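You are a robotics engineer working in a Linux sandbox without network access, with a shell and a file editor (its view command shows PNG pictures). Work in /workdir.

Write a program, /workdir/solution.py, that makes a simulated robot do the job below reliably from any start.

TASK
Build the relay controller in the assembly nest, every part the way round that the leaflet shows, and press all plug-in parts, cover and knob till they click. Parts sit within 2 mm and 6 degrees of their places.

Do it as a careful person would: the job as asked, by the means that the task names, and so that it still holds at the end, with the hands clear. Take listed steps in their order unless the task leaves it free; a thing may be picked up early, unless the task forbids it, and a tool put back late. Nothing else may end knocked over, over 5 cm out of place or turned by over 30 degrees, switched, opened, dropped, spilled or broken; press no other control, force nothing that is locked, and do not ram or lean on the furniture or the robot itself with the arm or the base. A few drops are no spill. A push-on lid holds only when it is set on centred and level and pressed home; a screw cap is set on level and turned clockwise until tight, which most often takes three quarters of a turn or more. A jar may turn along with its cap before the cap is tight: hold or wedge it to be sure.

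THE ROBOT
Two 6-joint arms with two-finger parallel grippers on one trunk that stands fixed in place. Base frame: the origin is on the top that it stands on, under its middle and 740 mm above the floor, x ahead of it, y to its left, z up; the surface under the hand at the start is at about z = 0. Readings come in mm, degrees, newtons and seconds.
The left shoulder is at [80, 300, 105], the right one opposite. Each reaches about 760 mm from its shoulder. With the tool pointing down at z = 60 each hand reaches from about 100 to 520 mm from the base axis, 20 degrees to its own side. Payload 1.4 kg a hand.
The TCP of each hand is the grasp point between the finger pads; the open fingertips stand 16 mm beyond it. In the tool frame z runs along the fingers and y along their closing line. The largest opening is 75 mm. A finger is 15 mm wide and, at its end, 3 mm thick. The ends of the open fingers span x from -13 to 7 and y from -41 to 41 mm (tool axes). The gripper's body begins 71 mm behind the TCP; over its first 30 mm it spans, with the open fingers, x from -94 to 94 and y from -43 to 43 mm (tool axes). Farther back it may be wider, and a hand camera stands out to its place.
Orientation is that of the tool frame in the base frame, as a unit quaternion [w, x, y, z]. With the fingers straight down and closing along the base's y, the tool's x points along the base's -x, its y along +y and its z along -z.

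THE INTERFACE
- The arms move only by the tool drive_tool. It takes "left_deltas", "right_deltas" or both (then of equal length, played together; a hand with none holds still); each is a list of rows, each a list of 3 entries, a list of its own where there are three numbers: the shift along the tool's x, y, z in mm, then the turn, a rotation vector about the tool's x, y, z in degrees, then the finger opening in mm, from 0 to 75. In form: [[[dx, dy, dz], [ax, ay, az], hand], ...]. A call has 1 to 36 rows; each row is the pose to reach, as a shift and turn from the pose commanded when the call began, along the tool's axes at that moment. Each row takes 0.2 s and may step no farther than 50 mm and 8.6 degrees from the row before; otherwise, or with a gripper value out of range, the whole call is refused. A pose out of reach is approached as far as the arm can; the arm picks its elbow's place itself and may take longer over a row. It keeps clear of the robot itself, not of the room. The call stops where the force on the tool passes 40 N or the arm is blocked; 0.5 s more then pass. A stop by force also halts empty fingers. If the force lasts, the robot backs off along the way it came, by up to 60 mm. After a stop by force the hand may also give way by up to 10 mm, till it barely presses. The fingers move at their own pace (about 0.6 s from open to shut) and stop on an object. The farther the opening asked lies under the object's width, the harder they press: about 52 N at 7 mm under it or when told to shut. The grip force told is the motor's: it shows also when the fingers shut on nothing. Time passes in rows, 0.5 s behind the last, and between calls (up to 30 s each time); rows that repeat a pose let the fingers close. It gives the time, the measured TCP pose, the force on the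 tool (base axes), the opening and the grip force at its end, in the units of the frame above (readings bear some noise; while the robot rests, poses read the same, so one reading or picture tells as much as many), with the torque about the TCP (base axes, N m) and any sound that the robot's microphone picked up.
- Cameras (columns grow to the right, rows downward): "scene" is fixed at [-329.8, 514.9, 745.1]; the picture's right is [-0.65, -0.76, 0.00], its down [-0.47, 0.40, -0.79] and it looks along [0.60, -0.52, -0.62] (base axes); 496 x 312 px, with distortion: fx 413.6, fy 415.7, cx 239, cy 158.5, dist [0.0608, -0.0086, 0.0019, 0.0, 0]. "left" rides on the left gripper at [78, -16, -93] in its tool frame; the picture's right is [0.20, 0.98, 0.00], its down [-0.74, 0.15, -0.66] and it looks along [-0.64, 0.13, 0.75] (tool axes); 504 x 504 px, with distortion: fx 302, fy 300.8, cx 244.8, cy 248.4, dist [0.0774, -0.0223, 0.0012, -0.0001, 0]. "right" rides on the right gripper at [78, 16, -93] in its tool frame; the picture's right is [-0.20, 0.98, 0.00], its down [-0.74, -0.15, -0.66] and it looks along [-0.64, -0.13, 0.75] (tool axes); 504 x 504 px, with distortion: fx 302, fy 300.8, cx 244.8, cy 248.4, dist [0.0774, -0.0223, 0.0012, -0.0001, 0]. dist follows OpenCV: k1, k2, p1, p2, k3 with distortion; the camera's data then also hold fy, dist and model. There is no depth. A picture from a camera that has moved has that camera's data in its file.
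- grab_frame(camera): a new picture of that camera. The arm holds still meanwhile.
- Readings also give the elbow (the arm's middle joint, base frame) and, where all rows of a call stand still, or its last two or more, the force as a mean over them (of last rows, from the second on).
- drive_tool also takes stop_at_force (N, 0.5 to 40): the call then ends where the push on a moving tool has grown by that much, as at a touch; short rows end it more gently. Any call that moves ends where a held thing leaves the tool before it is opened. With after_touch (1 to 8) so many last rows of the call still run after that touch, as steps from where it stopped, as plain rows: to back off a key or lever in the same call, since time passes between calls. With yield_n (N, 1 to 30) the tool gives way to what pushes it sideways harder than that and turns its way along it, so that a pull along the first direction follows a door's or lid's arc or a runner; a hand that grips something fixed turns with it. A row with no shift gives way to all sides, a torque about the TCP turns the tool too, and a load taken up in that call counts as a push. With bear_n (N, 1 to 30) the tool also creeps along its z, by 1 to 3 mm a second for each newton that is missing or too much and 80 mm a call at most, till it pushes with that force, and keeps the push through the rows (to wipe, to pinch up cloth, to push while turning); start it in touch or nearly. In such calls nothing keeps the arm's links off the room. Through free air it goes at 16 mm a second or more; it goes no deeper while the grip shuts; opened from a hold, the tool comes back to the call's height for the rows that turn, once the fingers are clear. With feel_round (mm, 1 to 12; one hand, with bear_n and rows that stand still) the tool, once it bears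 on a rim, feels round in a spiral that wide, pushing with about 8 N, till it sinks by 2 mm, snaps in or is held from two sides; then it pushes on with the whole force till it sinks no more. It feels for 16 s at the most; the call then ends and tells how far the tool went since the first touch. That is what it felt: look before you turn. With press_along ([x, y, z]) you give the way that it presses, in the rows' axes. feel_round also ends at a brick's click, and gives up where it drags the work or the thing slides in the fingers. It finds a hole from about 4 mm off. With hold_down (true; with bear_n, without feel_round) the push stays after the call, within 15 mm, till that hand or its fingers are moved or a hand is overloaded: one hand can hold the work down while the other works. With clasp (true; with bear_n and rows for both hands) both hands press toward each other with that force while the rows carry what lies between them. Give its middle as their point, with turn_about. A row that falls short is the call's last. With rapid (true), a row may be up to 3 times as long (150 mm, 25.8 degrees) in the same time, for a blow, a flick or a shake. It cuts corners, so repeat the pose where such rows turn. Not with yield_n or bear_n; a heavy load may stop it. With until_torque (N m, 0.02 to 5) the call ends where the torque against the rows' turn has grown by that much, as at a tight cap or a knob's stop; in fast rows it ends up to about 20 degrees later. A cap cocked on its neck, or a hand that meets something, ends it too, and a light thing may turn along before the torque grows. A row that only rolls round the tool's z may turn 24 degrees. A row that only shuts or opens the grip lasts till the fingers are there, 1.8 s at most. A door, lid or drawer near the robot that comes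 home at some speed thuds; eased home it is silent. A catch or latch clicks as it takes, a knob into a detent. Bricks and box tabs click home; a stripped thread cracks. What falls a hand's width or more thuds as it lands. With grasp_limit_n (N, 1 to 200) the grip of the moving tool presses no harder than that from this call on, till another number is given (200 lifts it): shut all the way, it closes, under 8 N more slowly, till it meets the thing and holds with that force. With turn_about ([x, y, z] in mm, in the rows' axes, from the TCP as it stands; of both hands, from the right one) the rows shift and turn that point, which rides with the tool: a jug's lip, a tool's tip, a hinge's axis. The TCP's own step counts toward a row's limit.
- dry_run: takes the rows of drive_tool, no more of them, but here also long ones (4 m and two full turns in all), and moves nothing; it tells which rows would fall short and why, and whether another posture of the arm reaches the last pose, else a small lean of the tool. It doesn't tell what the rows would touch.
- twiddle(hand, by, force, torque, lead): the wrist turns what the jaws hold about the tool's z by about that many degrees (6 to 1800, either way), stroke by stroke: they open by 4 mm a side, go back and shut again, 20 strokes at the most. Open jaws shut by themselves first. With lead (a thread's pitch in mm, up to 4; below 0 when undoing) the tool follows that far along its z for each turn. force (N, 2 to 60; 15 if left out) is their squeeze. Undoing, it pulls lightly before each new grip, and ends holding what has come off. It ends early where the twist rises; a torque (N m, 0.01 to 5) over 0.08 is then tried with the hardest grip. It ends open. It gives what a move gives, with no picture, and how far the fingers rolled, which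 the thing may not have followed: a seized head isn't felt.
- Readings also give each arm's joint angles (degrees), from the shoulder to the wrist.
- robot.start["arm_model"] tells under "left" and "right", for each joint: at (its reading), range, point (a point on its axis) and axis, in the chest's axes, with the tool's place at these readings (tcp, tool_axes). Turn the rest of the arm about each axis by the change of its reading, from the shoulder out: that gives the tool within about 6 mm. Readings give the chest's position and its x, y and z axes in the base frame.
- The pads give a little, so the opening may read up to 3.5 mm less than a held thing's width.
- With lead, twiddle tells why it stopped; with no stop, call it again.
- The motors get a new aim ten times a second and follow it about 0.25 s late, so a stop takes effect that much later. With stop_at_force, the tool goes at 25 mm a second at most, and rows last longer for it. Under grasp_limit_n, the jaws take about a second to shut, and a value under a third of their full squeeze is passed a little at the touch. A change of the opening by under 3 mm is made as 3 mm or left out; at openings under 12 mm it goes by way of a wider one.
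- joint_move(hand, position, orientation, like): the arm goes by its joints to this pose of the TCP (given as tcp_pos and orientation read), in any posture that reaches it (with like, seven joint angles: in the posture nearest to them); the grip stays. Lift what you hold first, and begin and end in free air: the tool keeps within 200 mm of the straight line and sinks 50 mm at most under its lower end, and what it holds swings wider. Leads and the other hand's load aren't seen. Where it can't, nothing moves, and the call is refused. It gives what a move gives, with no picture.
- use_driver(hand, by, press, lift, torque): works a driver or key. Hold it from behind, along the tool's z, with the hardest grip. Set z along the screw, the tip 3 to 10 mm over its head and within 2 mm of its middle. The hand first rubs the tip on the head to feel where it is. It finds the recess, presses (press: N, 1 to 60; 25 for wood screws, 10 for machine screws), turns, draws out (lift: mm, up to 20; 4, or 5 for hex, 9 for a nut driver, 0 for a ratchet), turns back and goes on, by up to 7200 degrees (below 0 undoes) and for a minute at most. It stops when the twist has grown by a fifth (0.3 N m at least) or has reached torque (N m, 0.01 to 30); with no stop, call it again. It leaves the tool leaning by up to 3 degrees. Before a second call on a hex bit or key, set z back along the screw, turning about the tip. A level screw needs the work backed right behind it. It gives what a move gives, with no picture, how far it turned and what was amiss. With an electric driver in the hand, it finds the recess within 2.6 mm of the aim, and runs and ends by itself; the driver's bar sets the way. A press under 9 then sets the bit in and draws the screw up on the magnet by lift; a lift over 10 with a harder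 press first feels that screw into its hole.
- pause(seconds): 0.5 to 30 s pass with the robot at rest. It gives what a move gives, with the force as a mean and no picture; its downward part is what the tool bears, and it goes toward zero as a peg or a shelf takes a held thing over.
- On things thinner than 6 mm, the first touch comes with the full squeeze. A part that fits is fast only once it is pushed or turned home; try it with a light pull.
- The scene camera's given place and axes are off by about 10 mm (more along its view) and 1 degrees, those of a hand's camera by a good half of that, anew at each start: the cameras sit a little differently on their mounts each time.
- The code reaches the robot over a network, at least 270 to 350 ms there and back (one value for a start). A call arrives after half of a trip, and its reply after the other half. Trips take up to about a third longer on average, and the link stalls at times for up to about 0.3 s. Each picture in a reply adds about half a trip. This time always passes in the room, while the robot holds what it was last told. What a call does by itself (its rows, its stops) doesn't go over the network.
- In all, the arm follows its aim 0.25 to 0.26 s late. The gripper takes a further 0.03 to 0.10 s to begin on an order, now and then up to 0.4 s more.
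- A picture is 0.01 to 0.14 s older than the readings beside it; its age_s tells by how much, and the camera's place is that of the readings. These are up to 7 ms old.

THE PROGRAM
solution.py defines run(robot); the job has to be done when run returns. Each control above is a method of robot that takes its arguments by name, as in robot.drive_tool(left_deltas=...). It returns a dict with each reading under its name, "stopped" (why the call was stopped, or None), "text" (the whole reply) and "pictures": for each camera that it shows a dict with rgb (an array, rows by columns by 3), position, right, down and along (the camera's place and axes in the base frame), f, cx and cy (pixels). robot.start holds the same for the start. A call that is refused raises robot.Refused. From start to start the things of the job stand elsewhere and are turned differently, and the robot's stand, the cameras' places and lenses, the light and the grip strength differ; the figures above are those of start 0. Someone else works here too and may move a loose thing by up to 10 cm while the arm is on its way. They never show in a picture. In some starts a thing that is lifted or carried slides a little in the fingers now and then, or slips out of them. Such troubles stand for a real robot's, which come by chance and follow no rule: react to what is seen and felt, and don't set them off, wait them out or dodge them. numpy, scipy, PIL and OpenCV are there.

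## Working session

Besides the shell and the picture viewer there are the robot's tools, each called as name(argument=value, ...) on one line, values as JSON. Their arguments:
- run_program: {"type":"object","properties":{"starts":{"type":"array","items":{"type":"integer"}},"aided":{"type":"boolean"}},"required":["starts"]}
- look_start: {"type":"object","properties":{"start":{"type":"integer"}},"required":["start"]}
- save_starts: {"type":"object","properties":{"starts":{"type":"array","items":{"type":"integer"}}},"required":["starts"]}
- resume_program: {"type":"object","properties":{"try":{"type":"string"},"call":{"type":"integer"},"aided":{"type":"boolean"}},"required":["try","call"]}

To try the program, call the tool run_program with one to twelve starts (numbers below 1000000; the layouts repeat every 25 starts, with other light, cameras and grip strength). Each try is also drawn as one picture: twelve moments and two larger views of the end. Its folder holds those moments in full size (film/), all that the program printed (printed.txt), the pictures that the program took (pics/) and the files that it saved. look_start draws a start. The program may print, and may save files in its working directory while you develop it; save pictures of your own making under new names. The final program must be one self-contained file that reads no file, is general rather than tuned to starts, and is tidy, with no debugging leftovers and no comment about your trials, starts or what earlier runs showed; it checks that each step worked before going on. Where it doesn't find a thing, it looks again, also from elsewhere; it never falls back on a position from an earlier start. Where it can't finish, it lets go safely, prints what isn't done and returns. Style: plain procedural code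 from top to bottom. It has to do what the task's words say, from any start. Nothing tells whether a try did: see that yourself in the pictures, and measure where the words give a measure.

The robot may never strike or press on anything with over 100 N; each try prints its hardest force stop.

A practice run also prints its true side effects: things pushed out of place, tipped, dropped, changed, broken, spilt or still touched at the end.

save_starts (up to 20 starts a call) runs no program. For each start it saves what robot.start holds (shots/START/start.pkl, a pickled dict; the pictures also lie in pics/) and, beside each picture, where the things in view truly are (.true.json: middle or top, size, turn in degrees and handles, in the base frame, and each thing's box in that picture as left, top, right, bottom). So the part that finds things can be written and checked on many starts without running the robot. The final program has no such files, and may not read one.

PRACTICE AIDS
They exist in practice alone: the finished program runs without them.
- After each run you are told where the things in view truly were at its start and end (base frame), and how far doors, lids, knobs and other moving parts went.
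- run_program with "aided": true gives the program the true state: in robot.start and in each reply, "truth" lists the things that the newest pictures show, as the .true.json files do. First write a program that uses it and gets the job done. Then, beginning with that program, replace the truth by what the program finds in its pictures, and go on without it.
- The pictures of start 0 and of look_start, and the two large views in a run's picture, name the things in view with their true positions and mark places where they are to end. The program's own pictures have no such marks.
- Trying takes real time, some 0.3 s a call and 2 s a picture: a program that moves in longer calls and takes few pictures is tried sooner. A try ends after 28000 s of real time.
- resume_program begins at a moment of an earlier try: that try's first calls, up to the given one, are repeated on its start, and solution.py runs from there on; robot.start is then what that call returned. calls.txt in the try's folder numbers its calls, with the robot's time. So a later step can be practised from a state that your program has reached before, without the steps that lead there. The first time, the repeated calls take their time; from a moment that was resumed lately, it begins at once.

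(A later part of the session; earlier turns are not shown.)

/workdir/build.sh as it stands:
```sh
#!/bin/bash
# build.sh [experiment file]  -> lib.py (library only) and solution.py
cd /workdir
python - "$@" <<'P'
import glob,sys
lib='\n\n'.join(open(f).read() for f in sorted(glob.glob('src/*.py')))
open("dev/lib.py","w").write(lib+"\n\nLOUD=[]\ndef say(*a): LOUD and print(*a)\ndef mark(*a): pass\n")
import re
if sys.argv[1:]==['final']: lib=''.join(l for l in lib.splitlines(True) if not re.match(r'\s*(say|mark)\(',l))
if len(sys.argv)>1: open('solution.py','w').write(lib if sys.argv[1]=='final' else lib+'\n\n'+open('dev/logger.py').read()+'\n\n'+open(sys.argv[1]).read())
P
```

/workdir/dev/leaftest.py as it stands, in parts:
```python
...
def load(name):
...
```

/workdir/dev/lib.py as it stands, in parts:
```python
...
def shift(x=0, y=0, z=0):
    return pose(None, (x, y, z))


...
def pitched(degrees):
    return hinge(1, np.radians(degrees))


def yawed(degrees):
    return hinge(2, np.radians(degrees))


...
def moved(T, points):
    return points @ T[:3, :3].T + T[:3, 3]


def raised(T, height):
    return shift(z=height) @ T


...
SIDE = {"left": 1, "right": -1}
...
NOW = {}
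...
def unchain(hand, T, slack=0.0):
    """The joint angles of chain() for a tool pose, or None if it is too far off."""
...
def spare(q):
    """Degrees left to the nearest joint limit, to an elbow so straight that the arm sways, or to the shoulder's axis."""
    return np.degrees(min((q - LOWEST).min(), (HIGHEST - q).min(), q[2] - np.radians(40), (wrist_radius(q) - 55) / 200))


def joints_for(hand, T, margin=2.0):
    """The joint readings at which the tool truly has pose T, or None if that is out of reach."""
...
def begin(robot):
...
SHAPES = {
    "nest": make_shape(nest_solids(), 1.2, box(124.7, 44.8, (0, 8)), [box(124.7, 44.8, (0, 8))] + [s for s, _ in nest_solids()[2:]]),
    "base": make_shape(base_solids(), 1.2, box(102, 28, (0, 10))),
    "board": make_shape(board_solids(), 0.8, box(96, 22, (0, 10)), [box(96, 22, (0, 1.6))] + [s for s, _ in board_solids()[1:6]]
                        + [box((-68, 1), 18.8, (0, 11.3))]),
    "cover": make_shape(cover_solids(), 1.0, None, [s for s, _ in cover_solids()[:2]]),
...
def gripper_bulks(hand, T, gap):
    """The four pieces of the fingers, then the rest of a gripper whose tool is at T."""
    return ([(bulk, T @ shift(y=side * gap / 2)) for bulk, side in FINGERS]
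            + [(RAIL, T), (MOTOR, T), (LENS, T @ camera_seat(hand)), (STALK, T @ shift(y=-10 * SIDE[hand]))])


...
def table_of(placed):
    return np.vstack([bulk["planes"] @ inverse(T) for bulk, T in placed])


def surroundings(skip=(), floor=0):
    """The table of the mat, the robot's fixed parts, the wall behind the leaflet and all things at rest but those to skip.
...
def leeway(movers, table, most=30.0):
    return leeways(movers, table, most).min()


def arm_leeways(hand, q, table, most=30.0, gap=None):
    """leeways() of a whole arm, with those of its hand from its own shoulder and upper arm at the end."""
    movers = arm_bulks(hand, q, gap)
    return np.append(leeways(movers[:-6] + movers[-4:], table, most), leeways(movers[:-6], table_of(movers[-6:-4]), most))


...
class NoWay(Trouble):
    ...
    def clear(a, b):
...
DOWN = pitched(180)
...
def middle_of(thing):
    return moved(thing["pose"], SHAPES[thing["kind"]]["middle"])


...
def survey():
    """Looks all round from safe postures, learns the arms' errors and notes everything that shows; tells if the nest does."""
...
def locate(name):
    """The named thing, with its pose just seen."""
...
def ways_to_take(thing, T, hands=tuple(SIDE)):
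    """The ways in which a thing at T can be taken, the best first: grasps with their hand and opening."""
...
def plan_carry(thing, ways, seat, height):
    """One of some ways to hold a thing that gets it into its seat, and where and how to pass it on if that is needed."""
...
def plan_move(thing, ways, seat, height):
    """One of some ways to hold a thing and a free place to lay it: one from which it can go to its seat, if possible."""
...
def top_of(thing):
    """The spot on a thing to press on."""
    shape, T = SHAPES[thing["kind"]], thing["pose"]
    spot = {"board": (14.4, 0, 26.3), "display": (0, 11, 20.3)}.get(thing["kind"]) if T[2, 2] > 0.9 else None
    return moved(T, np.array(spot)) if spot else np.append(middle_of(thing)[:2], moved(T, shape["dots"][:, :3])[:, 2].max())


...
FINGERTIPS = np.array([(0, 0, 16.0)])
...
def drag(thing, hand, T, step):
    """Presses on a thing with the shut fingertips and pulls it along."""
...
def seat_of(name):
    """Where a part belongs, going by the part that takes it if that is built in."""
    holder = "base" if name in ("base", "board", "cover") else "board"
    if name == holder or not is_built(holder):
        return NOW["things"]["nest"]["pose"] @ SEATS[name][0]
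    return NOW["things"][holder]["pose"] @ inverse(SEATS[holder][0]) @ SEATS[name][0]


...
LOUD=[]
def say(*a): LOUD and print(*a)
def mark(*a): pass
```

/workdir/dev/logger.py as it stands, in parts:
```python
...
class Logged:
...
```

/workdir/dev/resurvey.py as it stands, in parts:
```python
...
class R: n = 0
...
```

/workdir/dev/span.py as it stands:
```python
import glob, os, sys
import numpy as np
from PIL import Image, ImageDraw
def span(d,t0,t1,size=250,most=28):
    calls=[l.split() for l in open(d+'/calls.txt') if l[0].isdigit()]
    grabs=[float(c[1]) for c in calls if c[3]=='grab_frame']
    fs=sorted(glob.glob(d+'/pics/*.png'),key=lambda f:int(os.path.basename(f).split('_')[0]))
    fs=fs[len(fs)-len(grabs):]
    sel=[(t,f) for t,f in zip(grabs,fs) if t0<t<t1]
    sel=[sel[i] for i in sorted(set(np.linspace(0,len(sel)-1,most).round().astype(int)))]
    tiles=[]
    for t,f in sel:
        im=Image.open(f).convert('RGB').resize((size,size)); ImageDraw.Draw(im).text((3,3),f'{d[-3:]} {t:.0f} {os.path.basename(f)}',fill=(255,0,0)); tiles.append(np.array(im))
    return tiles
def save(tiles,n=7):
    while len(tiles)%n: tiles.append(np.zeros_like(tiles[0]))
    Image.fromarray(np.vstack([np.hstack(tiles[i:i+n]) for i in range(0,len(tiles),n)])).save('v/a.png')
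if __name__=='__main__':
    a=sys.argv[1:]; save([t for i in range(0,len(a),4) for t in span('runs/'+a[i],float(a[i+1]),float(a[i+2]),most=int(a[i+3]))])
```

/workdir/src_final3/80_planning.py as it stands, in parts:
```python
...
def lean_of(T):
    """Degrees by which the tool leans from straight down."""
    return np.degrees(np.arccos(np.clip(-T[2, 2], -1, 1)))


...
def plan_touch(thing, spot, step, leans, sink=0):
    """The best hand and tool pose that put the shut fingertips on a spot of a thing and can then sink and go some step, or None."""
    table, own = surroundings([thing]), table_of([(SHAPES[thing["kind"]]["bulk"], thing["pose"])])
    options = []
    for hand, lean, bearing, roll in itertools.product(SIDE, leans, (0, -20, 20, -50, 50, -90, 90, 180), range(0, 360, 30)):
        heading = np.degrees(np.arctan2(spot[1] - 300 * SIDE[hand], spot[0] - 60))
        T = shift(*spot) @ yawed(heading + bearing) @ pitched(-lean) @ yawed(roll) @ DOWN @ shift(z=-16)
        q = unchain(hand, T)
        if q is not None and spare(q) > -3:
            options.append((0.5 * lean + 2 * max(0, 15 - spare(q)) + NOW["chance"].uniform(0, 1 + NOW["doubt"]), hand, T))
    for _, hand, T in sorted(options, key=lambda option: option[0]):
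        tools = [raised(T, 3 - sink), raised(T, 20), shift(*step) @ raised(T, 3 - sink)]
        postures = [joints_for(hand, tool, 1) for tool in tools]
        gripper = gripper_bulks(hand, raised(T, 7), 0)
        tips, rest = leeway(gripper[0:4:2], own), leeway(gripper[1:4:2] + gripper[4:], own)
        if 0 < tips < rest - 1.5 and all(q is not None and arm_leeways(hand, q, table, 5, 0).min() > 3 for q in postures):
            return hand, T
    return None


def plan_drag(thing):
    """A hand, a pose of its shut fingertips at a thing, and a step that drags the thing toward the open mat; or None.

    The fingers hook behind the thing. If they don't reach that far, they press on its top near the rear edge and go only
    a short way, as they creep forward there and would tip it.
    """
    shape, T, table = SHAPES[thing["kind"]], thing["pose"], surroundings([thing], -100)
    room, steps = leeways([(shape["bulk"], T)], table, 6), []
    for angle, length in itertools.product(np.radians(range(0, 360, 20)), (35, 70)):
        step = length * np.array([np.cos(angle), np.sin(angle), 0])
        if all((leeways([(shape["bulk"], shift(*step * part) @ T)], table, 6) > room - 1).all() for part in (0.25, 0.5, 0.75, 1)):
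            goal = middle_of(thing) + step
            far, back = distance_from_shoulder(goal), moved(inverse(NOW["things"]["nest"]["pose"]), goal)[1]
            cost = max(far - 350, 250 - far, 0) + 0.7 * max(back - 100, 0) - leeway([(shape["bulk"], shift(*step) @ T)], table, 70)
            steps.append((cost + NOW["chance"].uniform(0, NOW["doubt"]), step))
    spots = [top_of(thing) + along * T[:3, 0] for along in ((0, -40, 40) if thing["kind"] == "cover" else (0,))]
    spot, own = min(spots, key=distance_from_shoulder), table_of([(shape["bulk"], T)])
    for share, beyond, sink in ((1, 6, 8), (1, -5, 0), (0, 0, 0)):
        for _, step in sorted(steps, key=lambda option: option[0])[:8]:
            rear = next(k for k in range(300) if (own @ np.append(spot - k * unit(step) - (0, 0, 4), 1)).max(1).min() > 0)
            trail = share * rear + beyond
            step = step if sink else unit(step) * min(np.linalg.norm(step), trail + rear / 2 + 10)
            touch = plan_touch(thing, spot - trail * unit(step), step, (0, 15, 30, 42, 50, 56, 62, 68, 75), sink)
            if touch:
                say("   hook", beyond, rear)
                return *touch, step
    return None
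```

```bash
cd /workdir; cp solution_final_v3.py solution.py; for s in 859 834; do echo == $s; grep -vE "settled|flat" runs/040_start$s/dbg.txt | cut -c1-170; done
```

```text
== 859
  20    26 ## survey real 44 cpu 14
  21    26    TRUE start [([744.0, -120.0, 8.0], [20.0, 20.0, 16.0])]
  23    43    knob 1 right q 0.85 lead 165 [ 729.9 -131.3   -2.3] [-0.02  0.    1.  ]
  25    46    knob 2 right q 0.84 lead 314 [ 732.1 -130.5   -4.5] [-0.    0.01  1.  ]
  25    46    hook -5 10
  25    46 ## drag knob 0 real 62 cpu 18
  27    52    sight q 0.00 []
  28    53    above [-0.73 -0.27 10.6 ]
  29    55    down [-0.02 -0.07  3.19]
  30    56    pressed [ 0.11 -3.77 -3.14] [8.3, 1.3, 4.3]
  31    56    TRUE pressed []
  32    58    pulled [-13.82 -19.57 -18.06] of [-10.   -17.32   0.  ] [-0.6, 0.4, 4.7]
  33    58    TRUE pulled [([744.0, -120.0, 8.0], [20.0, 20.0, 16.0])]
  34    61    eased [-11.24 -19.75  -6.49]
  36    62    TRUE left [([744.0, -120.0, 8.0], [20.0, 20.0, 16.0])]
  37    66    short by 16
  40    68    knob 1 right q 0.85 lead 156 [ 733.4 -130.3   -3. ] [-0.01  0.01  1.  ]
  42    76    knob 2 right q 0.84 lead 292 [ 731.3 -131.2   -1.4] [-0.01 -0.    1.  ]
  42    76 MOVED knob [2. 0. 0.] of [-10. -17.   0.] lean 62 up [-0. -0.  1.]
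  42    76    hook -5 10
  42    76 ## drag knob 1 real 92 cpu 22
  45    89    sight q 0.00 []
  48    93    above [ 0.35 -1.26  9.35]
  49    94    down [ 1.   -0.41  5.33]
  50    96    pressed [ 0.72 -2.33 -2.49] [0.3, 0.3, 4.5]
  51    96    TRUE pressed []
  52    98    pulled [-1.38 -9.44 -2.44] of [ -3.47 -19.7    0.  ] [2.6, 1.9, 5.4]
  53    98    TRUE pulled []
  54   100    eased [ -3.33 -17.11   2.75]
  56   102    TRUE left [([744.0, -121.0, 8.0], [20.0, 20.0, 16.0])]
  58   105    knob 1 right q 0.84 lead 163 [ 731.8 -135.6   -1.2] [-0.01  0.    1.  ]
  60   114    knob 2 right q 0.82 lead 252 [ 730.8 -135.3    0.4] [-0.  0.  1.]
  60   114 MOVED knob [-1. -4.  0.] of [ -3. -20.   0.] lean 62 up [0. 0. 1.]
  60   114    hook -5 10
  60   114 ## drag knob 2 real 126 cpu 26
  63   126    sight q 0.00 []
  64   128    above [ 1.18 -1.5   7.89]
  65   130    down [1.4  0.59 1.88]
  66   131    pressed [ 2.4  -0.23 -2.97] [6.5, 1.5, 5.5]
  67   131    TRUE pressed []
  68   133    pulled [-5.14 -9.79 -2.31] of [-10.   -17.32   0.  ] [8.1, 2.3, 4.4]
  69   133    TRUE pulled []
  70   135    more [-20.57 -26.31 -18.13] [2.6, 1.7, 5.8]
  71   135    TRUE more [([748.0, -137.0, 10.0], [20.0, 20.0, 16.0])]
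  72   138    eased [-20.34 -22.53 -12.96]
  74   139    TRUE left [([748.0, -137.0, 10.0], [20.0, 20.0, 16.0])]
  75   142    short by 14
  78   144    knob 1 right q 0.85 lead 32 [ 743.3 -144.9    7.5] [ 1.    0.01 -0.  ]
  80   152    knob 2 right q 0.82 lead 32 [ 741.  -144.9    8.3] [1.   0.06 0.  ]
  80   152 MOVED knob [  4. -15.   2.] of [-10. -17.   0.] lean 62 up [ 1. -0. -0.]
  80   152    hook 6 11
  80   152 ## drag knob 3 real 158 cpu 29
  83   164    sight q 0.00 []
  87   168    above [-0.5   0.58  5.14]
  88   170    down [-0.54 -0.67  1.59]
  89   171    pressed [-1.62  0.77 -5.86] [4.0, 0.7, 3.5]
  90   171    TRUE pressed []
  91   176    pulled [-21.58 -42.45 -21.42] of [-12.16 -68.94   0.  ] [2.8, 3.2, 4.2]
  92   176    TRUE pulled [([780.0, -177.0, 10.0], [20.0, 20.0, 16.0])]
  93   180    more [ -40.92 -105.45  -21.06] [7.8, 2.5, 1.6]
  94   180    TRUE more [([780.0, -177.0, 10.0], [20.0, 20.0, 16.0])]
  95   182    eased [ -40.   -102.36  -15.92]
  97   183    TRUE left [([780.0, -177.0, 10.0], [20.0, 20.0, 16.0])]
  99   187    knob 1 right q 0.61 lead 7 [ 760.1 -183.1    7.7] [ 0.98 -0.2  -0.06]
 100   196    short by 9
 103   198    knob 2 right q 0.82 lead 37 [ 773.2 -186.6    8. ] [ 0.99  0.14 -0.02]
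 103   198 MOVED knob [ 32. -40.  -0.] of [-12. -69.   0.] lean 62 up [ 1. -0. -0.]
 103   198    hook 0 8
 103   198 ## drag knob 4 real 198 cpu 34
 104   207    short by 9
 107   210    sight q 0.82 [82]
 108   212    above [-0.68 -1.05  8.79]
 109   213    down [ 2.32 -0.65  4.23]
 110   215    pressed [-3.93  4.64 -4.42] [-7.3, 1.7, 7.1]
 111   215    TRUE pressed [([780.0, -177.0, 10.0], [20.0, 20.0, 16.0])]
 112   217    pulled [-12.51   4.96  -4.66] of [-13.16  -4.79   0.  ] [5.8, 1.9, 4.2]
 113   217    TRUE pulled [([778.0, -179.0, 11.0], [20.0, 20.0, 16.0])]
 114   219    more [-27.15   5.08 -16.36] [12.1, 2.2, 1.0]
 115   219    TRUE more [([774.0, -166.0, 10.0], [20.0, 20.0, 16.0])]
 116   221    eased [-28.01   7.66 -12.38]
 118   222    TRUE left [([774.0, -166.0, 10.0], [20.0, 20.0, 16.0])]
 118   222 ## end real 220 cpu 34
== 834
  20    25 ## survey real 43 cpu 13
  21    25    TRUE start [([744.0, -120.0, 8.0], [20.0, 20.0, 16.0])]
  23    43    knob 1 right q 0.84 lead 171 [ 729.9 -134.7   -1. ] [-0.02  0.02  1.  ]
  25    51    knob 2 right q 0.83 lead 308 [ 730.5 -134.2   -1.5] [0.   0.01 1.  ]
  25    51    hook -5 10
  25    51 ## drag knob 0 real 64 cpu 17
  27    62    sight q 0.00 []
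  28    64    above [ 0.59 -0.93 10.7 ]
  29    65    down [ 1.56 -1.14  3.2 ]
  30    67    pressed [ 1.7  -5.39 -2.57] [-4.4, 0.3, 7.2]
  31    67    TRUE pressed []
  32    69    pulled [ -6.85 -12.49  -1.7 ] of [-10.   -17.32   0.  ] [5.2, 2.4, 4.2]
  33    69    TRUE pulled []
  34    71    eased [ -8.02 -14.42   5.27]
  36    72    TRUE left [([737.0, -127.0, 8.0], [20.0, 20.0, 16.0])]
  38    75    knob 1 right q 0.85 lead 167 [ 728.3 -143.5    0. ] [-0.   -0.01  1.  ]
  40    78    knob 2 right q 0.85 lead 243 [ 727.8 -141.9    0.3] [-0.    0.01  1.  ]
  40    78 MOVED knob [-2. -7.  0.] of [-10. -17.   0.] lean 62 up [-0.  0.  1.]
  40    78    hook 6 10
  40    78 ## drag knob 1 real 88 cpu 20
  42    82    sight q 0.00 []
  43    84    above [ 0.41 -0.44 12.6 ]
  44    85    down [-0.25  0.3   0.35]
  45    87    pressed [ 1.84 -0.26 -5.06] [-2.9, -0.8, 6.8]
  46    87    TRUE pressed []
  47    91    pulled [-33.94 -54.48  -2.99] of [-35.   -60.62   0.  ] [7.7, 2.3, 4.7]
  48    91    TRUE pulled []
  49    94    eased [-34.97 -57.07   2.2 ]
  51    95    TRUE left []
  53    99    knob 1 right q 0.85 lead 193 [ 689.7 -195.     0.2] [-0.01  0.01  1.  ]
  55   108    knob 2 right q 0.85 lead 335 [ 689.7 -194.     1. ] [-0.  0.  1.]
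  55   108 MOVED knob [-38. -52.   0.] of [-35. -61.   0.] lean 62 up [-0.  0.  1.]
  55   108    hook 6 10
  55   108 ## drag knob 2 real 114 cpu 22
  57   117    sight q 0.85 [69]
  58   118    above [-0.26  1.05  7.43]
  59   120    down [0.78 0.26 2.17]
  60   121    pressed [ 5.04 -0.75 -5.55] [8.9, 1.2, 5.2]
  61   121    TRUE pressed [([709.0, -180.0, 11.0], [20.0, 20.0, 16.0])]
  62   126    pulled [-47.43 -35.4   -3.73] of [-53.62 -45.     0.  ] [3.4, 1.9, 5.8]
  63   126    TRUE pulled [([662.0, -215.0, 8.0], [20.0, 20.0, 16.0])]
  64   130    more [-114.29  -74.12   -3.57] [2.0, 1.5, 5.7]
  65   130    TRUE more [([597.0, -256.0, 8.0], [20.0, 20.0, 16.0])]
  66   132    eased [-113.25  -71.41   -0.12]
  68   133    TRUE left [([596.0, -256.0, 8.0], [20.0, 20.0, 16.0])]
  70   136    knob 1 right q 0.83 lead 194 [ 577.6 -268.3   -2.1] [0.01 0.03 1.  ]
  72   145    knob 2 right q 0.83 lead 349 [ 577.6 -266.7   -0.4] [ 0.01 -0.    1.  ]
  72   145 MOVED knob [-112.  -74.   -0.] of [-54. -45.   0.] lean 42 up [0. 0. 1.]
  72   145 DONE knob 3
  72   145 ## end real 149 cpu 24
```

```bash
cd /workdir/dev; cat > dragplan2.py <<'E'
from resurvey import *
import time, pickle, collections
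def loadmark(d, tag):
    f = open(f'/workdir/runs/{d}/log.pkl', 'rb')
    while True:
        n, k, r = pickle.load(f)
        if n == 'mark' and k['tag'] == tag: break
    NOW.clear(); NOW.update(r, robot=R())
def touches(thing, spot, step, leans, bearings, rolls, sink):
    table, own = surroundings([thing]), table_of([(SHAPES[thing["kind"]]["bulk"], thing["pose"])])
    why, good = collections.Counter(), []
    for hand, lean, bearing, roll in itertools.product(['right'], leans, bearings, rolls):
        heading = np.degrees(np.arctan2(spot[1] - 300 * SIDE[hand], spot[0] - 60))
        T = shift(*spot) @ yawed(heading + bearing) @ pitched(-lean) @ yawed(roll) @ DOWN @ shift(z=-16)
        q = unchain(hand, T)
        if q is None or spare(q) <= -3: why['ik'] += 1; continue
        tools = [raised(T, 3 - sink), raised(T, 20), shift(*step) @ raised(T, 3 - sink)]
        postures = [joints_for(hand, tool, 1) for tool in tools]
        if any(q is None for q in postures): why['ik2'] += 1; continue
        gripper = gripper_bulks(hand, raised(T, 7), 0)
        tips, rest = leeway(gripper[0:4:2], own), leeway(gripper[1:4:2] + gripper[4:], own)
        if not 0 < tips < rest - 1.5: why['tips'] += 1; continue
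        rooms = np.min([arm_leeways(hand, q, table, 15, 0) for q in postures], 0)
        good.append((round(rooms.min(), 1), int(rooms.argmin()), lean, bearing, roll))
    return dict(why), sorted(good)[::-1][:5]
if __name__ == '__main__':
    loadmark('040_start859', 'drag knob 0')
    k = NOW['things']['knob']; print(middle_of(k), list(NOW['things']))
    for angle in (180, 210, 240, 270):
        u = np.array([np.cos(np.radians(angle)), np.sin(np.radians(angle)), 0])
        for beyond in (6, 3):
            print(angle, beyond, *touches(k, top_of(k) - (10 + beyond) * u, 35 * u, range(50, 76, 3), range(-10, 41, 5), range(0, 360, 10), 8), flush=True)
E
time python dragplan2.py
```

```text
[ 729.  -132.3    7.9] ['nest', 'tray', 'board', 'cover', 'base', 'leaflet', 'bin', 'yellow relay', 'teal relay', 'second yellow relay', 'fuse', 'orange plug', 'green plug', 'second bin', 'display', 'knob']
180 6 {'ik': 1904, 'ik2': 238, 'tips': 19} [(np.float64(-1.9), 0, 68, 25, 290), (np.float64(-2.1), 0, 68, 25, 270), (np.float64(-2.6), 0, 68, 25, 280), (np.float64(-3.7), 24, 68, 20, 270), (np.float64(-3.9), 24, 65, 20, 270)]
180 3 {'ik': 1841, 'ik2': 236, 'tips': 3} [(np.float64(0.4), 24, 65, 25, 270), (np.float64(-2.1), 0, 68, 25, 270), (np.float64(-2.6), 0, 68, 25, 280), (np.float64(-3.0), 24, 62, 20, 280), (np.float64(-3.3), 24, 68, 25, 290)]
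210 6 {'ik': 1902, 'ik2': 239, 'tips': 36} [(np.float64(-1.8), 24, 68, 25, 300), (np.float64(-1.9), 0, 68, 25, 290), (np.float64(-2.1), 0, 68, 25, 270), (np.float64(-2.6), 0, 68, 25, 280), (np.float64(-4.7), 0, 71, 25, 300)]
210 3 {'ik': 1839, 'ik2': 240} [(np.float64(2.6), 0, 65, 25, 270), (np.float64(-1.9), 0, 68, 25, 290), (np.float64(-2.1), 24, 68, 25, 300), (np.float64(-2.1), 0, 68, 25, 270), (np.float64(-2.6), 0, 68, 25, 280)]
240 6 {'ik': 1810, 'ik2': 260, 'tips': 24} [(np.float64(2.3), 24, 65, 25, 270), (np.float64(-2.1), 0, 68, 25, 270), (np.float64(-2.4), 24, 68, 25, 290), (np.float64(-2.6), 0, 68, 25, 280), (np.float64(-5.6), 24, 71, 25, 300)]
240 3 {'ik': 1775, 'ik2': 246, 'tips': 8} [(np.float64(2.6), 0, 65, 25, 270), (np.float64(2.1), 0, 65, 25, 280), (np.float64(-1.9), 0, 68, 25, 290), (np.float64(-2.1), 0, 68, 25, 270), (np.float64(-2.6), 0, 68, 25, 280)]
270 6 {'ik': 1674, 'ik2': 244, 'tips': 14} [(np.float64(0.6), 24, 65, 25, 270), (np.float64(0.6), 24, 62, 25, 270), (np.float64(-1.9), 24, 65, 25, 280), (np.float64(-2.1), 0, 68, 30, 270), (np.float64(-2.1), 0, 68, 25, 270)]
270 3 {'ik': 1653, 'ik2': 251, 'tips': 10} [(np.float64(2.3), 24, 62, 25, 270), (np.float64(2.2), 24, 65, 25, 270), (np.float64(0.4), 24, 62, 25, 280), (np.float64(-0.0), 24, 65, 25, 280), (np.float64(-1.3), 0, 59, 25, 260)]
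real	0m33.256s
user	0m32.349s
sys	0m0.184s
```

```bash
cd /workdir; python - <<'E'
p='src/80_planning.py'; s=open(p).read()
old='''    for hand, lean, bearing, roll in itertools.product(SIDE, leans, (0, -20, 20, -50, 50, -90, 90, 180), range(0, 360, 30)):
'''
new='''    for hand, lean, bearing, roll in itertools.product(SIDE, leans, (*range(-24, 25, 12), -45, 45, -90, 90, 180), range(0, 360, 30)):
'''
assert old in s; s=s.replace(old,new)
old='''((1, 6, 8), (1, -5, 0), (0, 0, 0))'''
new='''((1, 6, 8), (1, 4, 4), (1, 1, 2), (1, -5, 0), (0, 0, 0))'''
assert old in s; s=s.replace(old,new)
old='''(0, 15, 30, 42, 50, 56, 62, 68, 75)'''
new='''(0, 15, 30, 42, 50, *range(56, 72, 3), 75)'''
assert old in s; s=s.replace(old,new)
open(p,'w').write(s)
E
./build.sh; cd dev; cat > dragplan3.py <<'E'
from dragplan2 import *
lib.LOUD.append(1)
for d, tag in [('040_start859', 'drag knob %d' % k) for k in range(5)] + [('040_start834', 'drag knob %d' % k) for k in range(2)]:
    loadmark(d, tag); k = NOW['things']['knob']; t = time.time()
    r = plan_drag(k)
    print(d, tag, middle_of(k), r and (round(lean_of(r[1])), moved(r[1], FINGERTIPS[0]) - middle_of(k), r[2]), '%.1f s' % (time.time() - t), flush=True)
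E
python dragplan3.py
```

```text
   hook 4 10
040_start859 drag knob 0 [ 729.  -132.3    7.9] (65, array([ 7. , 12.1,  7.9]), array([-35. , -60.6,   0. ])) 4.8 s
   hook 4 10
040_start859 drag knob 1 [ 731.2 -132.1    7.9] (65, array([ 2.4, 13.8,  7.9]), array([-12.2, -68.9,   0. ])) 5.3 s
   hook 6 10
040_start859 drag knob 2 [ 730.2 -135.7    8. ] (62, array([ 2.8, 15.8,  7.9]), array([-12.2, -68.9,   0. ])) 1.0 s
   hook 6 9
040_start859 drag knob 3 [ 733.9 -150.8    9.7] (68, array([ 7.5, 13. ,  9.7]), array([-35. , -60.6,   0. ])) 0.4 s
   hook 4 10
040_start859 drag knob 4 [ 765.8 -190.7    9.4] (68, array([ 7. , 12.1,  9.7]), array([-17.5, -30.3,   0. ])) 6.0 s
   hook 6 10
040_start834 drag knob 0 [ 730.1 -134.6    7.9] (62, array([ 2.8, 15.8,  7.9]), array([-12.2, -68.9,   0. ])) 1.0 s
   hook 6 10
040_start834 drag knob 1 [ 728.  -141.9    7.9] (62, array([ 8. , 13.9,  7.9]), array([-35. , -60.6,   0. ])) 0.5 s
```

```bash
cd /workdir; cat > exp/drag3.py <<'E'
def run(robot):
    robot=Logged(robot); begin(robot); survey()
    name='knob'; last=None
    for k in range(7):
        try:
            th=locate(name); m=middle_of(th)
            if last is not None: say('MOVED',name,(m-last[0]).round(),'of',last[1].round(),'lean %d'%last[2],'up',th['pose'][2,:3].round(1))
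            ways=ways_to_take(th,th['pose'])[:12]
            if ways and (plan_carry(th,ways,seat_of(name),20) or plan_move(th,ways,seat_of(name),20)): say('DONE',name,k); break
            pull=plan_drag(th)
            if not pull: say('STUCK',name); NOW['doubt']+=12; last=None; continue
            last=(m,pull[2],lean_of(pull[1])); mark('drag %s %d'%(name,k)); drag(th,*pull)
        except Trouble as t:
            say('TROUBLE',t); NOW['doubt']+=12
            if 'found' in str(t): break
    mark('end')
E
./build.sh exp/drag3.py
```

```text
(no output)
```

run_program(starts=[859,509,609,834,934,959,984,1009], aided=true)

```text
start 859: the program ran to its end; ended at 117 s after 47 calls; force stops 0; side effects: none; picture: runs/041_start859/film.png
truly, at the start (base frame, mm): dark grey housing base middle [233.0, 141.0, 7.0], turned -125.0 degrees; blue main board middle [242.0, -224.0, 13.0], turned -171.0 degrees; yellow plug-in relay middle [421.0, -190.0, 15.0], turned -59.0 degrees; teal plug-in relay middle [761.0, -308.0, 7.0], turned 55.0 degrees; yellow plug-in relay middle [473.0, -471.0, 7.0], turned 21.0 degrees; red fuse carrier middle [448.0, -345.0, 5.0], turned -44.0 degrees; green terminal plug middle [359.0, -320.0, 7.0], turned -81.0 degrees; orange terminal plug middle [534.0, -196.0, 7.0], turned 34.0 degrees; small display board middle [781.0, -450.0, 18.0], turned -87.0 degrees; pale grey housing cover middle [335.0, -16.0, 20.0], turned -180.0 degrees; black knob middle [744.0, -120.0, 8.0], turned -59.0 degrees; foam kit tray middle [594.0, -382.0, 7.0], turned -45.0 degrees; controller leaflet middle [574.0, 59.0, 133.0], turned -42.0 degrees; rework bin middle [60.0, 626.0, 30.0], turned -45.0 degrees
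truly, at the end (base frame, mm): dark grey housing base middle [233.0, 141.0, 7.0], turned -125.0 degrees; blue main board middle [242.0, -224.0, 13.0], turned -171.0 degrees; yellow plug-in relay middle [421.0, -190.0, 15.0], turned -59.0 degrees; teal plug-in relay middle [761.0, -308.0, 7.0], turned 55.0 degrees; yellow plug-in relay middle [473.0, -471.0, 7.0], turned 21.0 degrees; red fuse carrier middle [448.0, -345.0, 5.0], turned -44.0 degrees; green terminal plug middle [359.0, -320.0, 7.0], turned -81.0 degrees; orange terminal plug middle [534.0, -196.0, 7.0], turned 34.0 degrees; small display board middle [781.0, -450.0, 18.0], turned -87.0 degrees; pale grey housing cover middle [335.0, -16.0, 20.0], turned -180.0 degrees; black knob middle [682.0, -228.0, 8.0], turned -59.0 degrees; foam kit tray middle [594.0, -382.0, 7.0], turned -45.0 degrees; controller leaflet middle [574.0, 59.0, 133.0], turned -42.0 degrees; finished goods bin middle [993.0, -308.0, 30.0], turned -45.0 degrees

start 509: the program ran to its end; ended at 251 s after 82 calls; force stops 0; side effects: none; picture: runs/041_start509/film.png
truly, at the start (base frame, mm): dark grey housing base middle [233.0, 141.0, 7.0], turned -125.0 degrees; blue main board middle [242.0, -224.0, 13.0], turned -171.0 degrees; yellow plug-in relay middle [421.0, -190.0, 15.0], turned -59.0 degrees; teal plug-in relay middle [761.0, -308.0, 7.0], turned 55.0 degrees; yellow plug-in relay middle [473.0, -471.0, 7.0], turned 21.0 degrees; red fuse carrier middle [448.0, -345.0, 5.0], turned -44.0 degrees; green terminal plug middle [359.0, -320.0, 7.0], turned -81.0 degrees; orange terminal plug middle [534.0, -196.0, 7.0], turned 34.0 degrees; small display board middle [781.0, -450.0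, 18.0], turned -87.0 degrees; pale grey housing cover middle [335.0, -16.0, 20.0], turned -180.0 degrees; foam kit tray middle [594.0, -382.0, 7.0], turned -45.0 degrees; controller leaflet middle [574.0, 59.0, 133.0], turned -42.0 degrees
truly, at the end (base frame, mm): dark grey housing base middle [233.0, 141.0, 7.0], turned -125.0 degrees; blue main board middle [242.0, -224.0, 13.0], turned -171.0 degrees; yellow plug-in relay middle [421.0, -190.0, 15.0], turned -59.0 degrees; teal plug-in relay middle [761.0, -308.0, 7.0], turned 55.0 degrees; yellow plug-in relay middle [473.0, -471.0, 7.0], turned 21.0 degrees; green terminal plug middle [359.0, -320.0, 7.0], turned -81.0 degrees; orange terminal plug middle [534.0, -196.0, 7.0], turned 34.0 degrees; small display board middle [781.0, -450.0, 18.0], turned -87.0 degrees; pale grey housing cover middle [335.0, -16.0, 20.0], turned -180.0 degrees; black knob middle [707.0, -228.0, 8.0], turned -62.0 degrees; foam kit tray middle [594.0, -382.0, 7.0], turned -45.0 degrees; controller leaflet middle [574.0, 59.0, 133.0], turned -42.0 degrees; finished goods bin middle [993.0, -308.0, 30.0], turned -45.0 degrees

start 609: the program ran to its end; ended at 203 s after 91 calls; force stops 0; side effects: none; picture: runs/041_start609/film.png
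truly, at the start (base frame, mm): dark grey housing base middle [233.0, 141.0, 7.0], turned -125.0 degrees; blue main board middle [242.0, -224.0, 13.0], turned -171.0 degrees; yellow plug-in relay middle [421.0, -190.0, 15.0], turned -59.0 degrees; teal plug-in relay middle [761.0, -308.0, 7.0], turned 55.0 degrees; yellow plug-in relay middle [473.0, -471.0, 7.0], turned 21.0 degrees; red fuse carrier middle [448.0, -345.0, 5.0], turned -44.0 degrees; green terminal plug middle [359.0, -320.0, 7.0], turned -81.0 degrees; orange terminal plug middle [534.0, -196.0, 7.0], turned 34.0 degrees; small display board middle [781.0, -450.0, 18.0], turned -87.0 degrees; pale grey housing cover middle [335.0, -16.0, 20.0], turned -180.0 degrees; black knob middle [744.0, -120.0, 8.0], turned -59.0 degrees; foam kit tray middle [594.0, -382.0, 7.0], turned -45.0 degrees; controller leaflet middle [574.0, 59.0, 133.0], turned -42.0 degrees; rework bin middle [60.0, 626.0, 30.0], turned -45.0 degrees
truly, at the end (base frame, mm): dark grey housing base middle [233.0, 141.0, 7.0], turned -125.0 degrees; blue main board middle [242.0, -224.0, 13.0], turned -171.0 degrees; yellow plug-in relay middle [421.0, -190.0, 15.0], turned -59.0 degrees; teal plug-in relay middle [761.0, -308.0, 7.0], turned 55.0 degrees; yellow plug-in relay middle [473.0, -471.0, 7.0], turned 21.0 degrees; red fuse carrier middle [448.0, -345.0, 5.0], turned -44.0 degrees; green terminal plug middle [359.0, -320.0, 7.0], turned -81.0 degrees; orange terminal plug middle [534.0, -196.0, 7.0], turned 34.0 degrees; small display board middle [781.0, -450.0, 18.0], turned -87.0 degrees; pale grey housing cover middle [335.0, -16.0, 20.0], turned -180.0 degrees; black knob middle [644.0, -243.0, 8.0], turned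 -58.0 degrees; foam kit tray middle [594.0, -382.0, 7.0], turned -45.0 degrees; controller leaflet middle [574.0, 59.0, 133.0], turned -42.0 degrees; finished goods bin middle [993.0, -308.0, 30.0], turned -45.0 degrees

start 834: the program ran to its end; ended at 227 s after 98 calls; force stops 0; side effects: none; picture: runs/041_start834/film.png
truly, at the start (base frame, mm): dark grey housing base middle [233.0, 141.0, 7.0], turned -125.0 degrees; blue main board middle [242.0, -224.0, 13.0], turned -171.0 degrees; yellow plug-in relay middle [421.0, -190.0, 15.0], turned -59.0 degrees; teal plug-in relay middle [761.0, -308.0, 7.0], turned 55.0 degrees; yellow plug-in relay middle [473.0, -471.0, 7.0], turned 21.0 degrees; red fuse carrier middle [448.0, -345.0, 5.0], turned -44.0 degrees; green terminal plug middle [359.0, -320.0, 7.0], turned -81.0 degrees; orange terminal plug middle [534.0, -196.0, 7.0], turned 34.0 degrees; small display board middle [781.0, -450.0, 18.0], turned -87.0 degrees; pale grey housing cover middle [335.0, -16.0, 20.0], turned -180.0 degrees; black knob middle [744.0, -120.0, 8.0], turned -59.0 degrees; foam kit tray middle [594.0, -382.0, 7.0], turned -45.0 degrees; controller leaflet middle [574.0, 59.0, 133.0], turned -42.0 degrees; rework bin middle [60.0, 626.0, 30.0], turned -45.0 degrees
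truly, at the end (base frame, mm): dark grey housing base middle [233.0, 141.0, 7.0], turned -125.0 degrees; blue main board middle [242.0, -224.0, 13.0], turned -171.0 degrees; yellow plug-in relay middle [421.0, -190.0, 15.0], turned -59.0 degrees; teal plug-in relay middle [761.0, -308.0, 7.0], turned 55.0 degrees; red fuse carrier middle [448.0, -345.0, 5.0], turned -44.0 degrees; orange terminal plug middle [534.0, -196.0, 7.0], turned 34.0 degrees; small display board middle [781.0, -450.0, 18.0], turned -87.0 degrees; pale grey housing cover middle [335.0, -16.0, 20.0], turned -180.0 degrees; black knob middle [744.0, -120.0, 8.0], turned -59.0 degrees; foam kit tray middle [594.0, -382.0, 7.0], turned -45.0 degrees; rework bin middle [60.0, 626.0, 30.0], turned -45.0 degrees

start 934: the program ran to its end; ended at 484 s after 168 calls; force stops 0; side effects: none; picture: runs/041_start934/film.png
truly, at the start (base frame, mm): dark grey housing base middle [233.0, 141.0, 7.0], turned -125.0 degrees; blue main board middle [242.0, -224.0, 13.0], turned -171.0 degrees; yellow plug-in relay middle [421.0, -190.0, 15.0], turned -59.0 degrees; teal plug-in relay middle [761.0, -308.0, 7.0], turned 55.0 degrees; yellow plug-in relay middle [473.0, -471.0, 7.0], turned 21.0 degrees; red fuse carrier middle [448.0, -345.0, 5.0], turned -44.0 degrees; green terminal plug middle [359.0, -320.0, 7.0], turned -81.0 degrees; orange terminal plug middle [534.0, -196.0, 7.0], turned 34.0 degrees; small display board middle [781.0, -450.0, 18.0], turned -87.0 degrees; pale grey housing cover middle [335.0, -16.0, 20.0], turned -180.0 degrees; black knob middle [744.0, -120.0, 8.0], turned -59.0 degrees; foam kit tray middle [594.0, -382.0, 7.0], turned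 -45.0 degrees; controller leaflet middle [574.0, 59.0, 133.0], turned -42.0 degrees; rework bin middle [60.0, 626.0, 30.0], turned -45.0 degrees
truly, at the end (base frame, mm): dark grey housing base middle [233.0, 141.0, 7.0], turned -125.0 degrees; blue main board middle [242.0, -224.0, 13.0], turned -171.0 degrees; yellow plug-in relay middle [421.0, -190.0, 15.0], turned -59.0 degrees; teal plug-in relay middle [761.0, -308.0, 7.0], turned 55.0 degrees; yellow plug-in relay middle [473.0, -471.0, 7.0], turned 21.0 degrees; red fuse carrier middle [448.0, -345.0, 5.0], turned -44.0 degrees; green terminal plug middle [359.0, -320.0, 7.0], turned -81.0 degrees; orange terminal plug middle [534.0, -196.0, 7.0], turned 34.0 degrees; small display board middle [781.0, -450.0, 18.0], turned -87.0 degrees; pale grey housing cover middle [335.0, -16.0, 20.0], turned -180.0 degrees; black knob middle [640.0, -264.0, 8.0], turned -56.0 degrees; foam kit tray middle [594.0, -382.0, 7.0], turned -45.0 degrees; rework bin middle [60.0, 626.0, 30.0], turned -45.0 degrees; controller leaflet middle [574.0, 59.0, 133.0], turned -42.0 degrees; brown placement mask middle [-293.0, 555.0, 18.0], turned -45.0 degrees; finished goods bin middle [993.0, -308.0, 30.0], turned -45.0 degrees

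start 959: the program ran to its end; ended at 193 s after 92 calls; force stops 0; side effects: none; picture: runs/041_start959/film.png
truly, at the start (base frame, mm): dark grey housing base middle [233.0, 141.0, 7.0], turned -125.0 degrees; blue main board middle [242.0, -224.0, 13.0], turned -171.0 degrees; yellow plug-in relay middle [421.0, -190.0, 15.0], turned -59.0 degrees; teal plug-in relay middle [761.0, -308.0, 7.0], turned 55.0 degrees; yellow plug-in relay middle [473.0, -471.0, 7.0], turned 21.0 degrees; red fuse carrier middle [448.0, -345.0, 5.0], turned -44.0 degrees; green terminal plug middle [359.0, -320.0, 7.0], turned -81.0 degrees; orange terminal plug middle [534.0, -196.0, 7.0], turned 34.0 degrees; small display board middle [781.0, -450.0, 18.0], turned -87.0 degrees; pale grey housing cover middle [335.0, -16.0, 20.0], turned -180.0 degrees; black knob middle [744.0, -120.0, 8.0], turned -59.0 degrees; foam kit tray middle [594.0, -382.0, 7.0], turned -45.0 degrees; controller leaflet middle [574.0, 59.0, 133.0], turned -42.0 degrees; rework bin middle [60.0, 626.0, 30.0], turned -45.0 degrees
truly, at the end (base frame, mm): dark grey housing base middle [233.0, 141.0, 7.0], turned -125.0 degrees; blue main board middle [242.0, -224.0, 13.0], turned -171.0 degrees; yellow plug-in relay middle [421.0, -190.0, 15.0], turned -59.0 degrees; teal plug-in relay middle [761.0, -308.0, 7.0], turned 55.0 degrees; yellow plug-in relay middle [473.0, -471.0, 7.0], turned 21.0 degrees; red fuse carrier middle [448.0, -345.0, 5.0], turned -44.0 degrees; green terminal plug middle [359.0, -320.0, 7.0], turned -81.0 degrees; orange terminal plug middle [534.0, -196.0, 7.0], turned 34.0 degrees; small display board middle [781.0, -450.0, 18.0],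 turned -87.0 degrees; pale grey housing cover middle [335.0, -16.0, 20.0], turned -180.0 degrees; black knob middle [744.0, -120.0, 8.0], turned -59.0 degrees; foam kit tray middle [594.0, -382.0, 7.0], turned -45.0 degrees

start 984: the program ran to its end; ended at 103 s after 44 calls; force stops 0; side effects: none; picture: runs/041_start984/film.png
truly, at the start (base frame, mm): dark grey housing base middle [233.0, 141.0, 7.0], turned -125.0 degrees; blue main board middle [242.0, -224.0, 13.0], turned -171.0 degrees; yellow plug-in relay middle [421.0, -190.0, 15.0], turned -59.0 degrees; teal plug-in relay middle [761.0, -308.0, 7.0], turned 55.0 degrees; yellow plug-in relay middle [473.0, -471.0, 7.0], turned 21.0 degrees; red fuse carrier middle [448.0, -345.0, 5.0], turned -44.0 degrees; green terminal plug middle [359.0, -320.0, 7.0], turned -81.0 degrees; orange terminal plug middle [534.0, -196.0, 7.0], turned 34.0 degrees; small display board middle [781.0, -450.0, 18.0], turned -87.0 degrees; pale grey housing cover middle [335.0, -16.0, 20.0], turned -180.0 degrees; black knob middle [744.0, -120.0, 8.0], turned -59.0 degrees; foam kit tray middle [594.0, -382.0, 7.0], turned -45.0 degrees; controller leaflet middle [574.0, 59.0, 133.0], turned -42.0 degrees; rework bin middle [60.0, 626.0, 30.0], turned -45.0 degrees
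truly, at the end (base frame, mm): dark grey housing base middle [233.0, 141.0, 7.0], turned -125.0 degrees; blue main board middle [242.0, -224.0, 13.0], turned -171.0 degrees; yellow plug-in relay middle [421.0, -190.0, 15.0], turned -59.0 degrees; teal plug-in relay middle [761.0, -308.0, 7.0], turned 55.0 degrees; yellow plug-in relay middle [473.0, -471.0, 7.0], turned 21.0 degrees; red fuse carrier middle [448.0, -345.0, 5.0], turned -44.0 degrees; green terminal plug middle [359.0, -320.0, 7.0], turned -81.0 degrees; orange terminal plug middle [534.0, -196.0, 7.0], turned 34.0 degrees; small display board middle [781.0, -450.0, 18.0], turned -87.0 degrees; pale grey housing cover middle [335.0, -16.0, 20.0], turned -180.0 degrees; black knob middle [685.0, -223.0, 8.0], turned -67.0 degrees; foam kit tray middle [594.0, -382.0, 7.0], turned -45.0 degrees; controller leaflet middle [574.0, 59.0, 133.0], turned -42.0 degrees; finished goods bin middle [993.0, -308.0, 30.0], turned -45.0 degrees

start 1009: the program ran to its end; ended at 181 s after 94 calls; force stops 0; side effects: none; picture: runs/041_start1009/film.png
truly, at the start (base frame, mm): dark grey housing base middle [233.0, 141.0, 7.0], turned -125.0 degrees; blue main board middle [242.0, -224.0, 13.0], turned -171.0 degrees; yellow plug-in relay middle [421.0, -190.0, 15.0], turned -59.0 degrees; teal plug-in relay middle [761.0, -308.0, 7.0], turned 55.0 degrees; yellow plug-in relay middle [473.0, -471.0, 7.0], turned 21.0 degrees; red fuse carrier middle [448.0, -345.0, 5.0], turned -44.0 degrees; green terminal plug middle [359.0, -320.0, 7.0], turned -81.0 degrees; orange terminal plug middle [534.0, -196.0, 7.0], turned 34.0 degrees; small display board middle [781.0, -450.0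, 18.0], turned -87.0 degrees; pale grey housing cover middle [335.0, -16.0, 20.0], turned -180.0 degrees; black knob middle [744.0, -120.0, 8.0], turned -59.0 degrees; foam kit tray middle [594.0, -382.0, 7.0], turned -45.0 degrees; controller leaflet middle [574.0, 59.0, 133.0], turned -42.0 degrees
truly, at the end (base frame, mm): dark grey housing base middle [233.0, 141.0, 7.0], turned -125.0 degrees; blue main board middle [242.0, -224.0, 13.0], turned -171.0 degrees; yellow plug-in relay middle [421.0, -190.0, 15.0], turned -59.0 degrees; teal plug-in relay middle [761.0, -308.0, 7.0], turned 55.0 degrees; yellow plug-in relay middle [473.0, -471.0, 7.0], turned 21.0 degrees; red fuse carrier middle [448.0, -345.0, 5.0], turned -44.0 degrees; green terminal plug middle [359.0, -320.0, 7.0], turned -81.0 degrees; orange terminal plug middle [534.0, -196.0, 7.0], turned 34.0 degrees; small display board middle [781.0, -450.0, 18.0], turned -87.0 degrees; pale grey housing cover middle [335.0, -16.0, 20.0], turned -180.0 degrees; black knob middle [744.0, -120.0, 8.0], turned -59.0 degrees; controller leaflet middle [574.0, 59.0, 133.0], turned -42.0 degrees; foam kit tray middle [594.0, -382.0, 7.0], turned -45.0 degrees
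```

```bash
cd /workdir; cp solution_final_v3.py solution.py; for d in runs/041_start*/; do echo == $d; grep -E "MOVED|DONE|STUCK|TROUBLE|hook|stopped" $d/dbg.txt | cut -c1-150; done
```

```text
== runs/041_start1009/
  94   180 TROUBLE the knob can't be found
== runs/041_start509/
  42    96    hook -5 10
  52   139 MOVED knob [-0. -4.  0.] of [ -3. -20.   0.] lean 68 up [-0. -0.  1.]
  52   139    hook 1 10
  62   183 MOVED knob [-1. -2.  0.] of [  6. -34.   0.] lean 65 up [-0. -0.  1.]
  62   183    hook 1 10
  72   224 MOVED knob [ 14. -65.  -0.] of [ 12. -69.   0.] lean 65 up [-0.  0.  1.]
  72   224    hook 6 10
  82   250 MOVED knob [-53. -38.   0.] of [-54. -45.   0.] lean 62 up [-0. -0.  1.]
  82   250 DONE knob 4
== runs/041_start609/
  58   114    hook 6 10
  70   144 MOVED knob [ -9. -48.  -0.] of [-12. -69.   0.] lean 62 up [ 0. -0.  1.]
  70   144    hook 6 10
  81   172 MOVED knob [-34. -51.   0.] of [-35. -61.   0.] lean 56 up [-0.  0.  1.]
  81   172    hook 6 10
  91   202 MOVED knob [-60. -22.  -0.] of [-66. -24.   0.] lean 42 up [ 0. -0.  1.]
  91   202 DONE knob 3
== runs/041_start834/
  98   226 TROUBLE the knob can't be found
== runs/041_start859/
  24    55    hook 4 10
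  37    90 MOVED knob [-31. -54.  -0.] of [-35. -61.   0.] lean 65 up [-0. -0.  1.]
  37    90    hook 6 10
  47   116 MOVED knob [-35. -52.   0.] of [-35. -61.   0.] lean 50 up [-0. -0.  1.]
  47   116 DONE knob 2
== runs/041_start934/
  78   174    hook 6 12
  93   217 MOVED knob [ -60. -128.   -9.] of [-35.   0.   0.] lean 14 up [ 0.  -1.  -0.1]
  93   217 STUCK knob
 103   282 STUCK knob
 143   415    hook 6 10
 157   450 MOVED knob [ -49. -122.    0.] of [-12. -69.   0.] lean 62 up [ 0. -0.  1.]
 157   450    hook 6 10
 168   483 MOVED knob [-60. -18.  -0.] of [-66. -24.   0.] lean 42 up [ 0. -0.  1.]
 168   483 DONE knob 5
== runs/041_start959/
  92   192 TROUBLE the knob can't be found
== runs/041_start984/
  24    50    hook 6 10
  34    73 MOVED knob [-10. -63.  -0.] of [-12. -69.   0.] lean 62 up [0. 0. 1.]
  34    73    hook 6 10
  44   102 MOVED knob [-51. -39.   0.] of [-54. -45.   0.] lean 56 up [0. 0. 1.]
  44   102 DONE knob 2
```

```bash
cd /workdir; for s in 834 959 1009 934; do echo == $s; grep -vE "settled|flat" runs/041_start$s/dbg.txt | cut -c1-130 | head -24; done; python dev/span.py 041_start1009 26 200 35
```

```text
== 834
  20    25 ## survey real 81 cpu 17
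  33    70    knob blank 0.30
  35    73    knob blank 0.33
  46   100    short by 8
  54   113    short by 9
  59   118    knob 1 right q 0.44 lead 20 [ 332.4 -716.9    0.3] [-0.11  0.28  0.95]
  61   124    knob blank 0.41
  63   129    knob blank 0.37
  65   138    knob blank 0.35
  77   165    knob blank 0.30
  79   170    knob blank 0.33
  91   199    knob 1 left q 0.48 lead 81 [208.  536.8  11.9] [-0.18  0.24 -0.95]
  94   211    knob blank 0.36
  96   222    knob blank 0.27
  98   226    knob blank 0.28
  98   226 TROUBLE the knob can't be found
  98   226 ## end real 310 cpu 47
== 959
  20    26 ## survey real 77 cpu 16
  30    59    knob blank 0.36
  32    66    knob blank 0.39
  43    90    short by 9
  54   105    knob blank 0.30
  56   109    knob 1 right q 0.43 lead 163 [ 207.  -594.9    5.4] [-0.19  0.22  0.96]
  58   113    knob blank 0.33
  60   122    knob blank 0.26
  72   150    knob blank 0.35
  74   154    knob blank 0.38
  90   187    knob blank 0.37
  92   192    knob blank 0.33
  92   192 TROUBLE the knob can't be found
  92   192 ## end real 269 cpu 36
== 1009
  20    26 ## survey real 82 cpu 17
  36    71    knob blank 0.16
  38    76    knob blank 0.28
  54   105    knob blank 0.25
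  56   111    knob blank 0.21
  72   142    knob blank 0.23
  74   148    knob blank 0.25
  84   165    knob 1 right q 0.45 lead 64 [ 734.7 -775.3    0.1] [ 0.15 -0.22  0.96]
  86   168    knob 2 right q 0.45 lead 17 [ 737.3 -774.8    0.4] [ 0.15 -0.15  0.98]
  88   170    knob 3 right q 0.40 lead 21 [ 741.4 -776.3   14.4] [ 0.18  0.12 -0.98]
  90   173    knob 4 right q 0.42 lead 41 [ 745.  -783.3    5.3] [0.16 0.98 0.09]
  92   176    knob 1 right q 0.42 lead 1 [ 694.6 -810.4    5.6] [-0.99  0.09  0.11]
  94   180    knob 2 right q 0.44 lead 8 [ 705.3 -814.7    5.1] [-0.98  0.1   0.17]
  94   180 TROUBLE the knob can't be found
  94   180 ## end real 258 cpu 38
== 934
  20    25 ## survey real 76 cpu 17
  32    68    knob 1 left q 0.45 lead 123 [331.9 499.7   2.1] [-0.08  0.14  0.99]
  34    73    knob blank 0.34
  36    77    knob 2 left q 0.44 lead 15 [331.4 499.1   2.8] [-0.08  0.15  0.99]
  38    82    knob blank 0.42
  40    86    knob 3 left q 0.43 lead 15 [331.1 499.    2.2] [-0.09  0.13  0.99]
  42    90    knob blank 0.42
  58   124    knob blank 0.29
  60   130    knob blank 0.17
  72   154    knob blank 0.37
  74   160    knob 1 left q 0.68 lead 21 [137.4 478.8   1.7] [ 0.24 -0.94  0.25]
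  76   170    knob 2 left q 0.50 lead 24 [138.1 479.3   2.7] [ 0.27 -0.96  0.02]
  78   174    knob 3 left q 0.51 lead 43 [139.4 479.4   2.6] [ 0.27 -0.96 -0.03]
  78   174    hook 6 12
  78   174 ## drag knob 0 real 258 cpu 49
  80   179    sight q 0.65 [26]
  86   190    knob 1 left q 0.42 lead 81 [ 68.1 416.8 -10.3] [-0.45 -0.02  0.89]
  88   194    knob 1 left q 0.50 lead 11 [ 88.6 433.9  -4.2] [-0.04  0.1   0.99]
  90   203    knob blank 0.36
  93   217    knob 2 left q 0.56 lead 36 [ 80.5 362.3   1.1] [ 0.02 -0.99 -0.12]
  93   217 MOVED knob [ -60. -128.   -9.] of [-35.   0.   0.] lean 14 up [ 0.  -1.  -0.1]
  93   217 STUCK knob
  95   250    knob 1 left q 0.45 lead 10 [ 65.9 422.7  -0.2] [-0.2  -0.98 -0.05]
  97   260    knob 2 left q 0.51 lead 8 [ 56.5 409.4  -6.6] [0.92 0.11 0.39]
```

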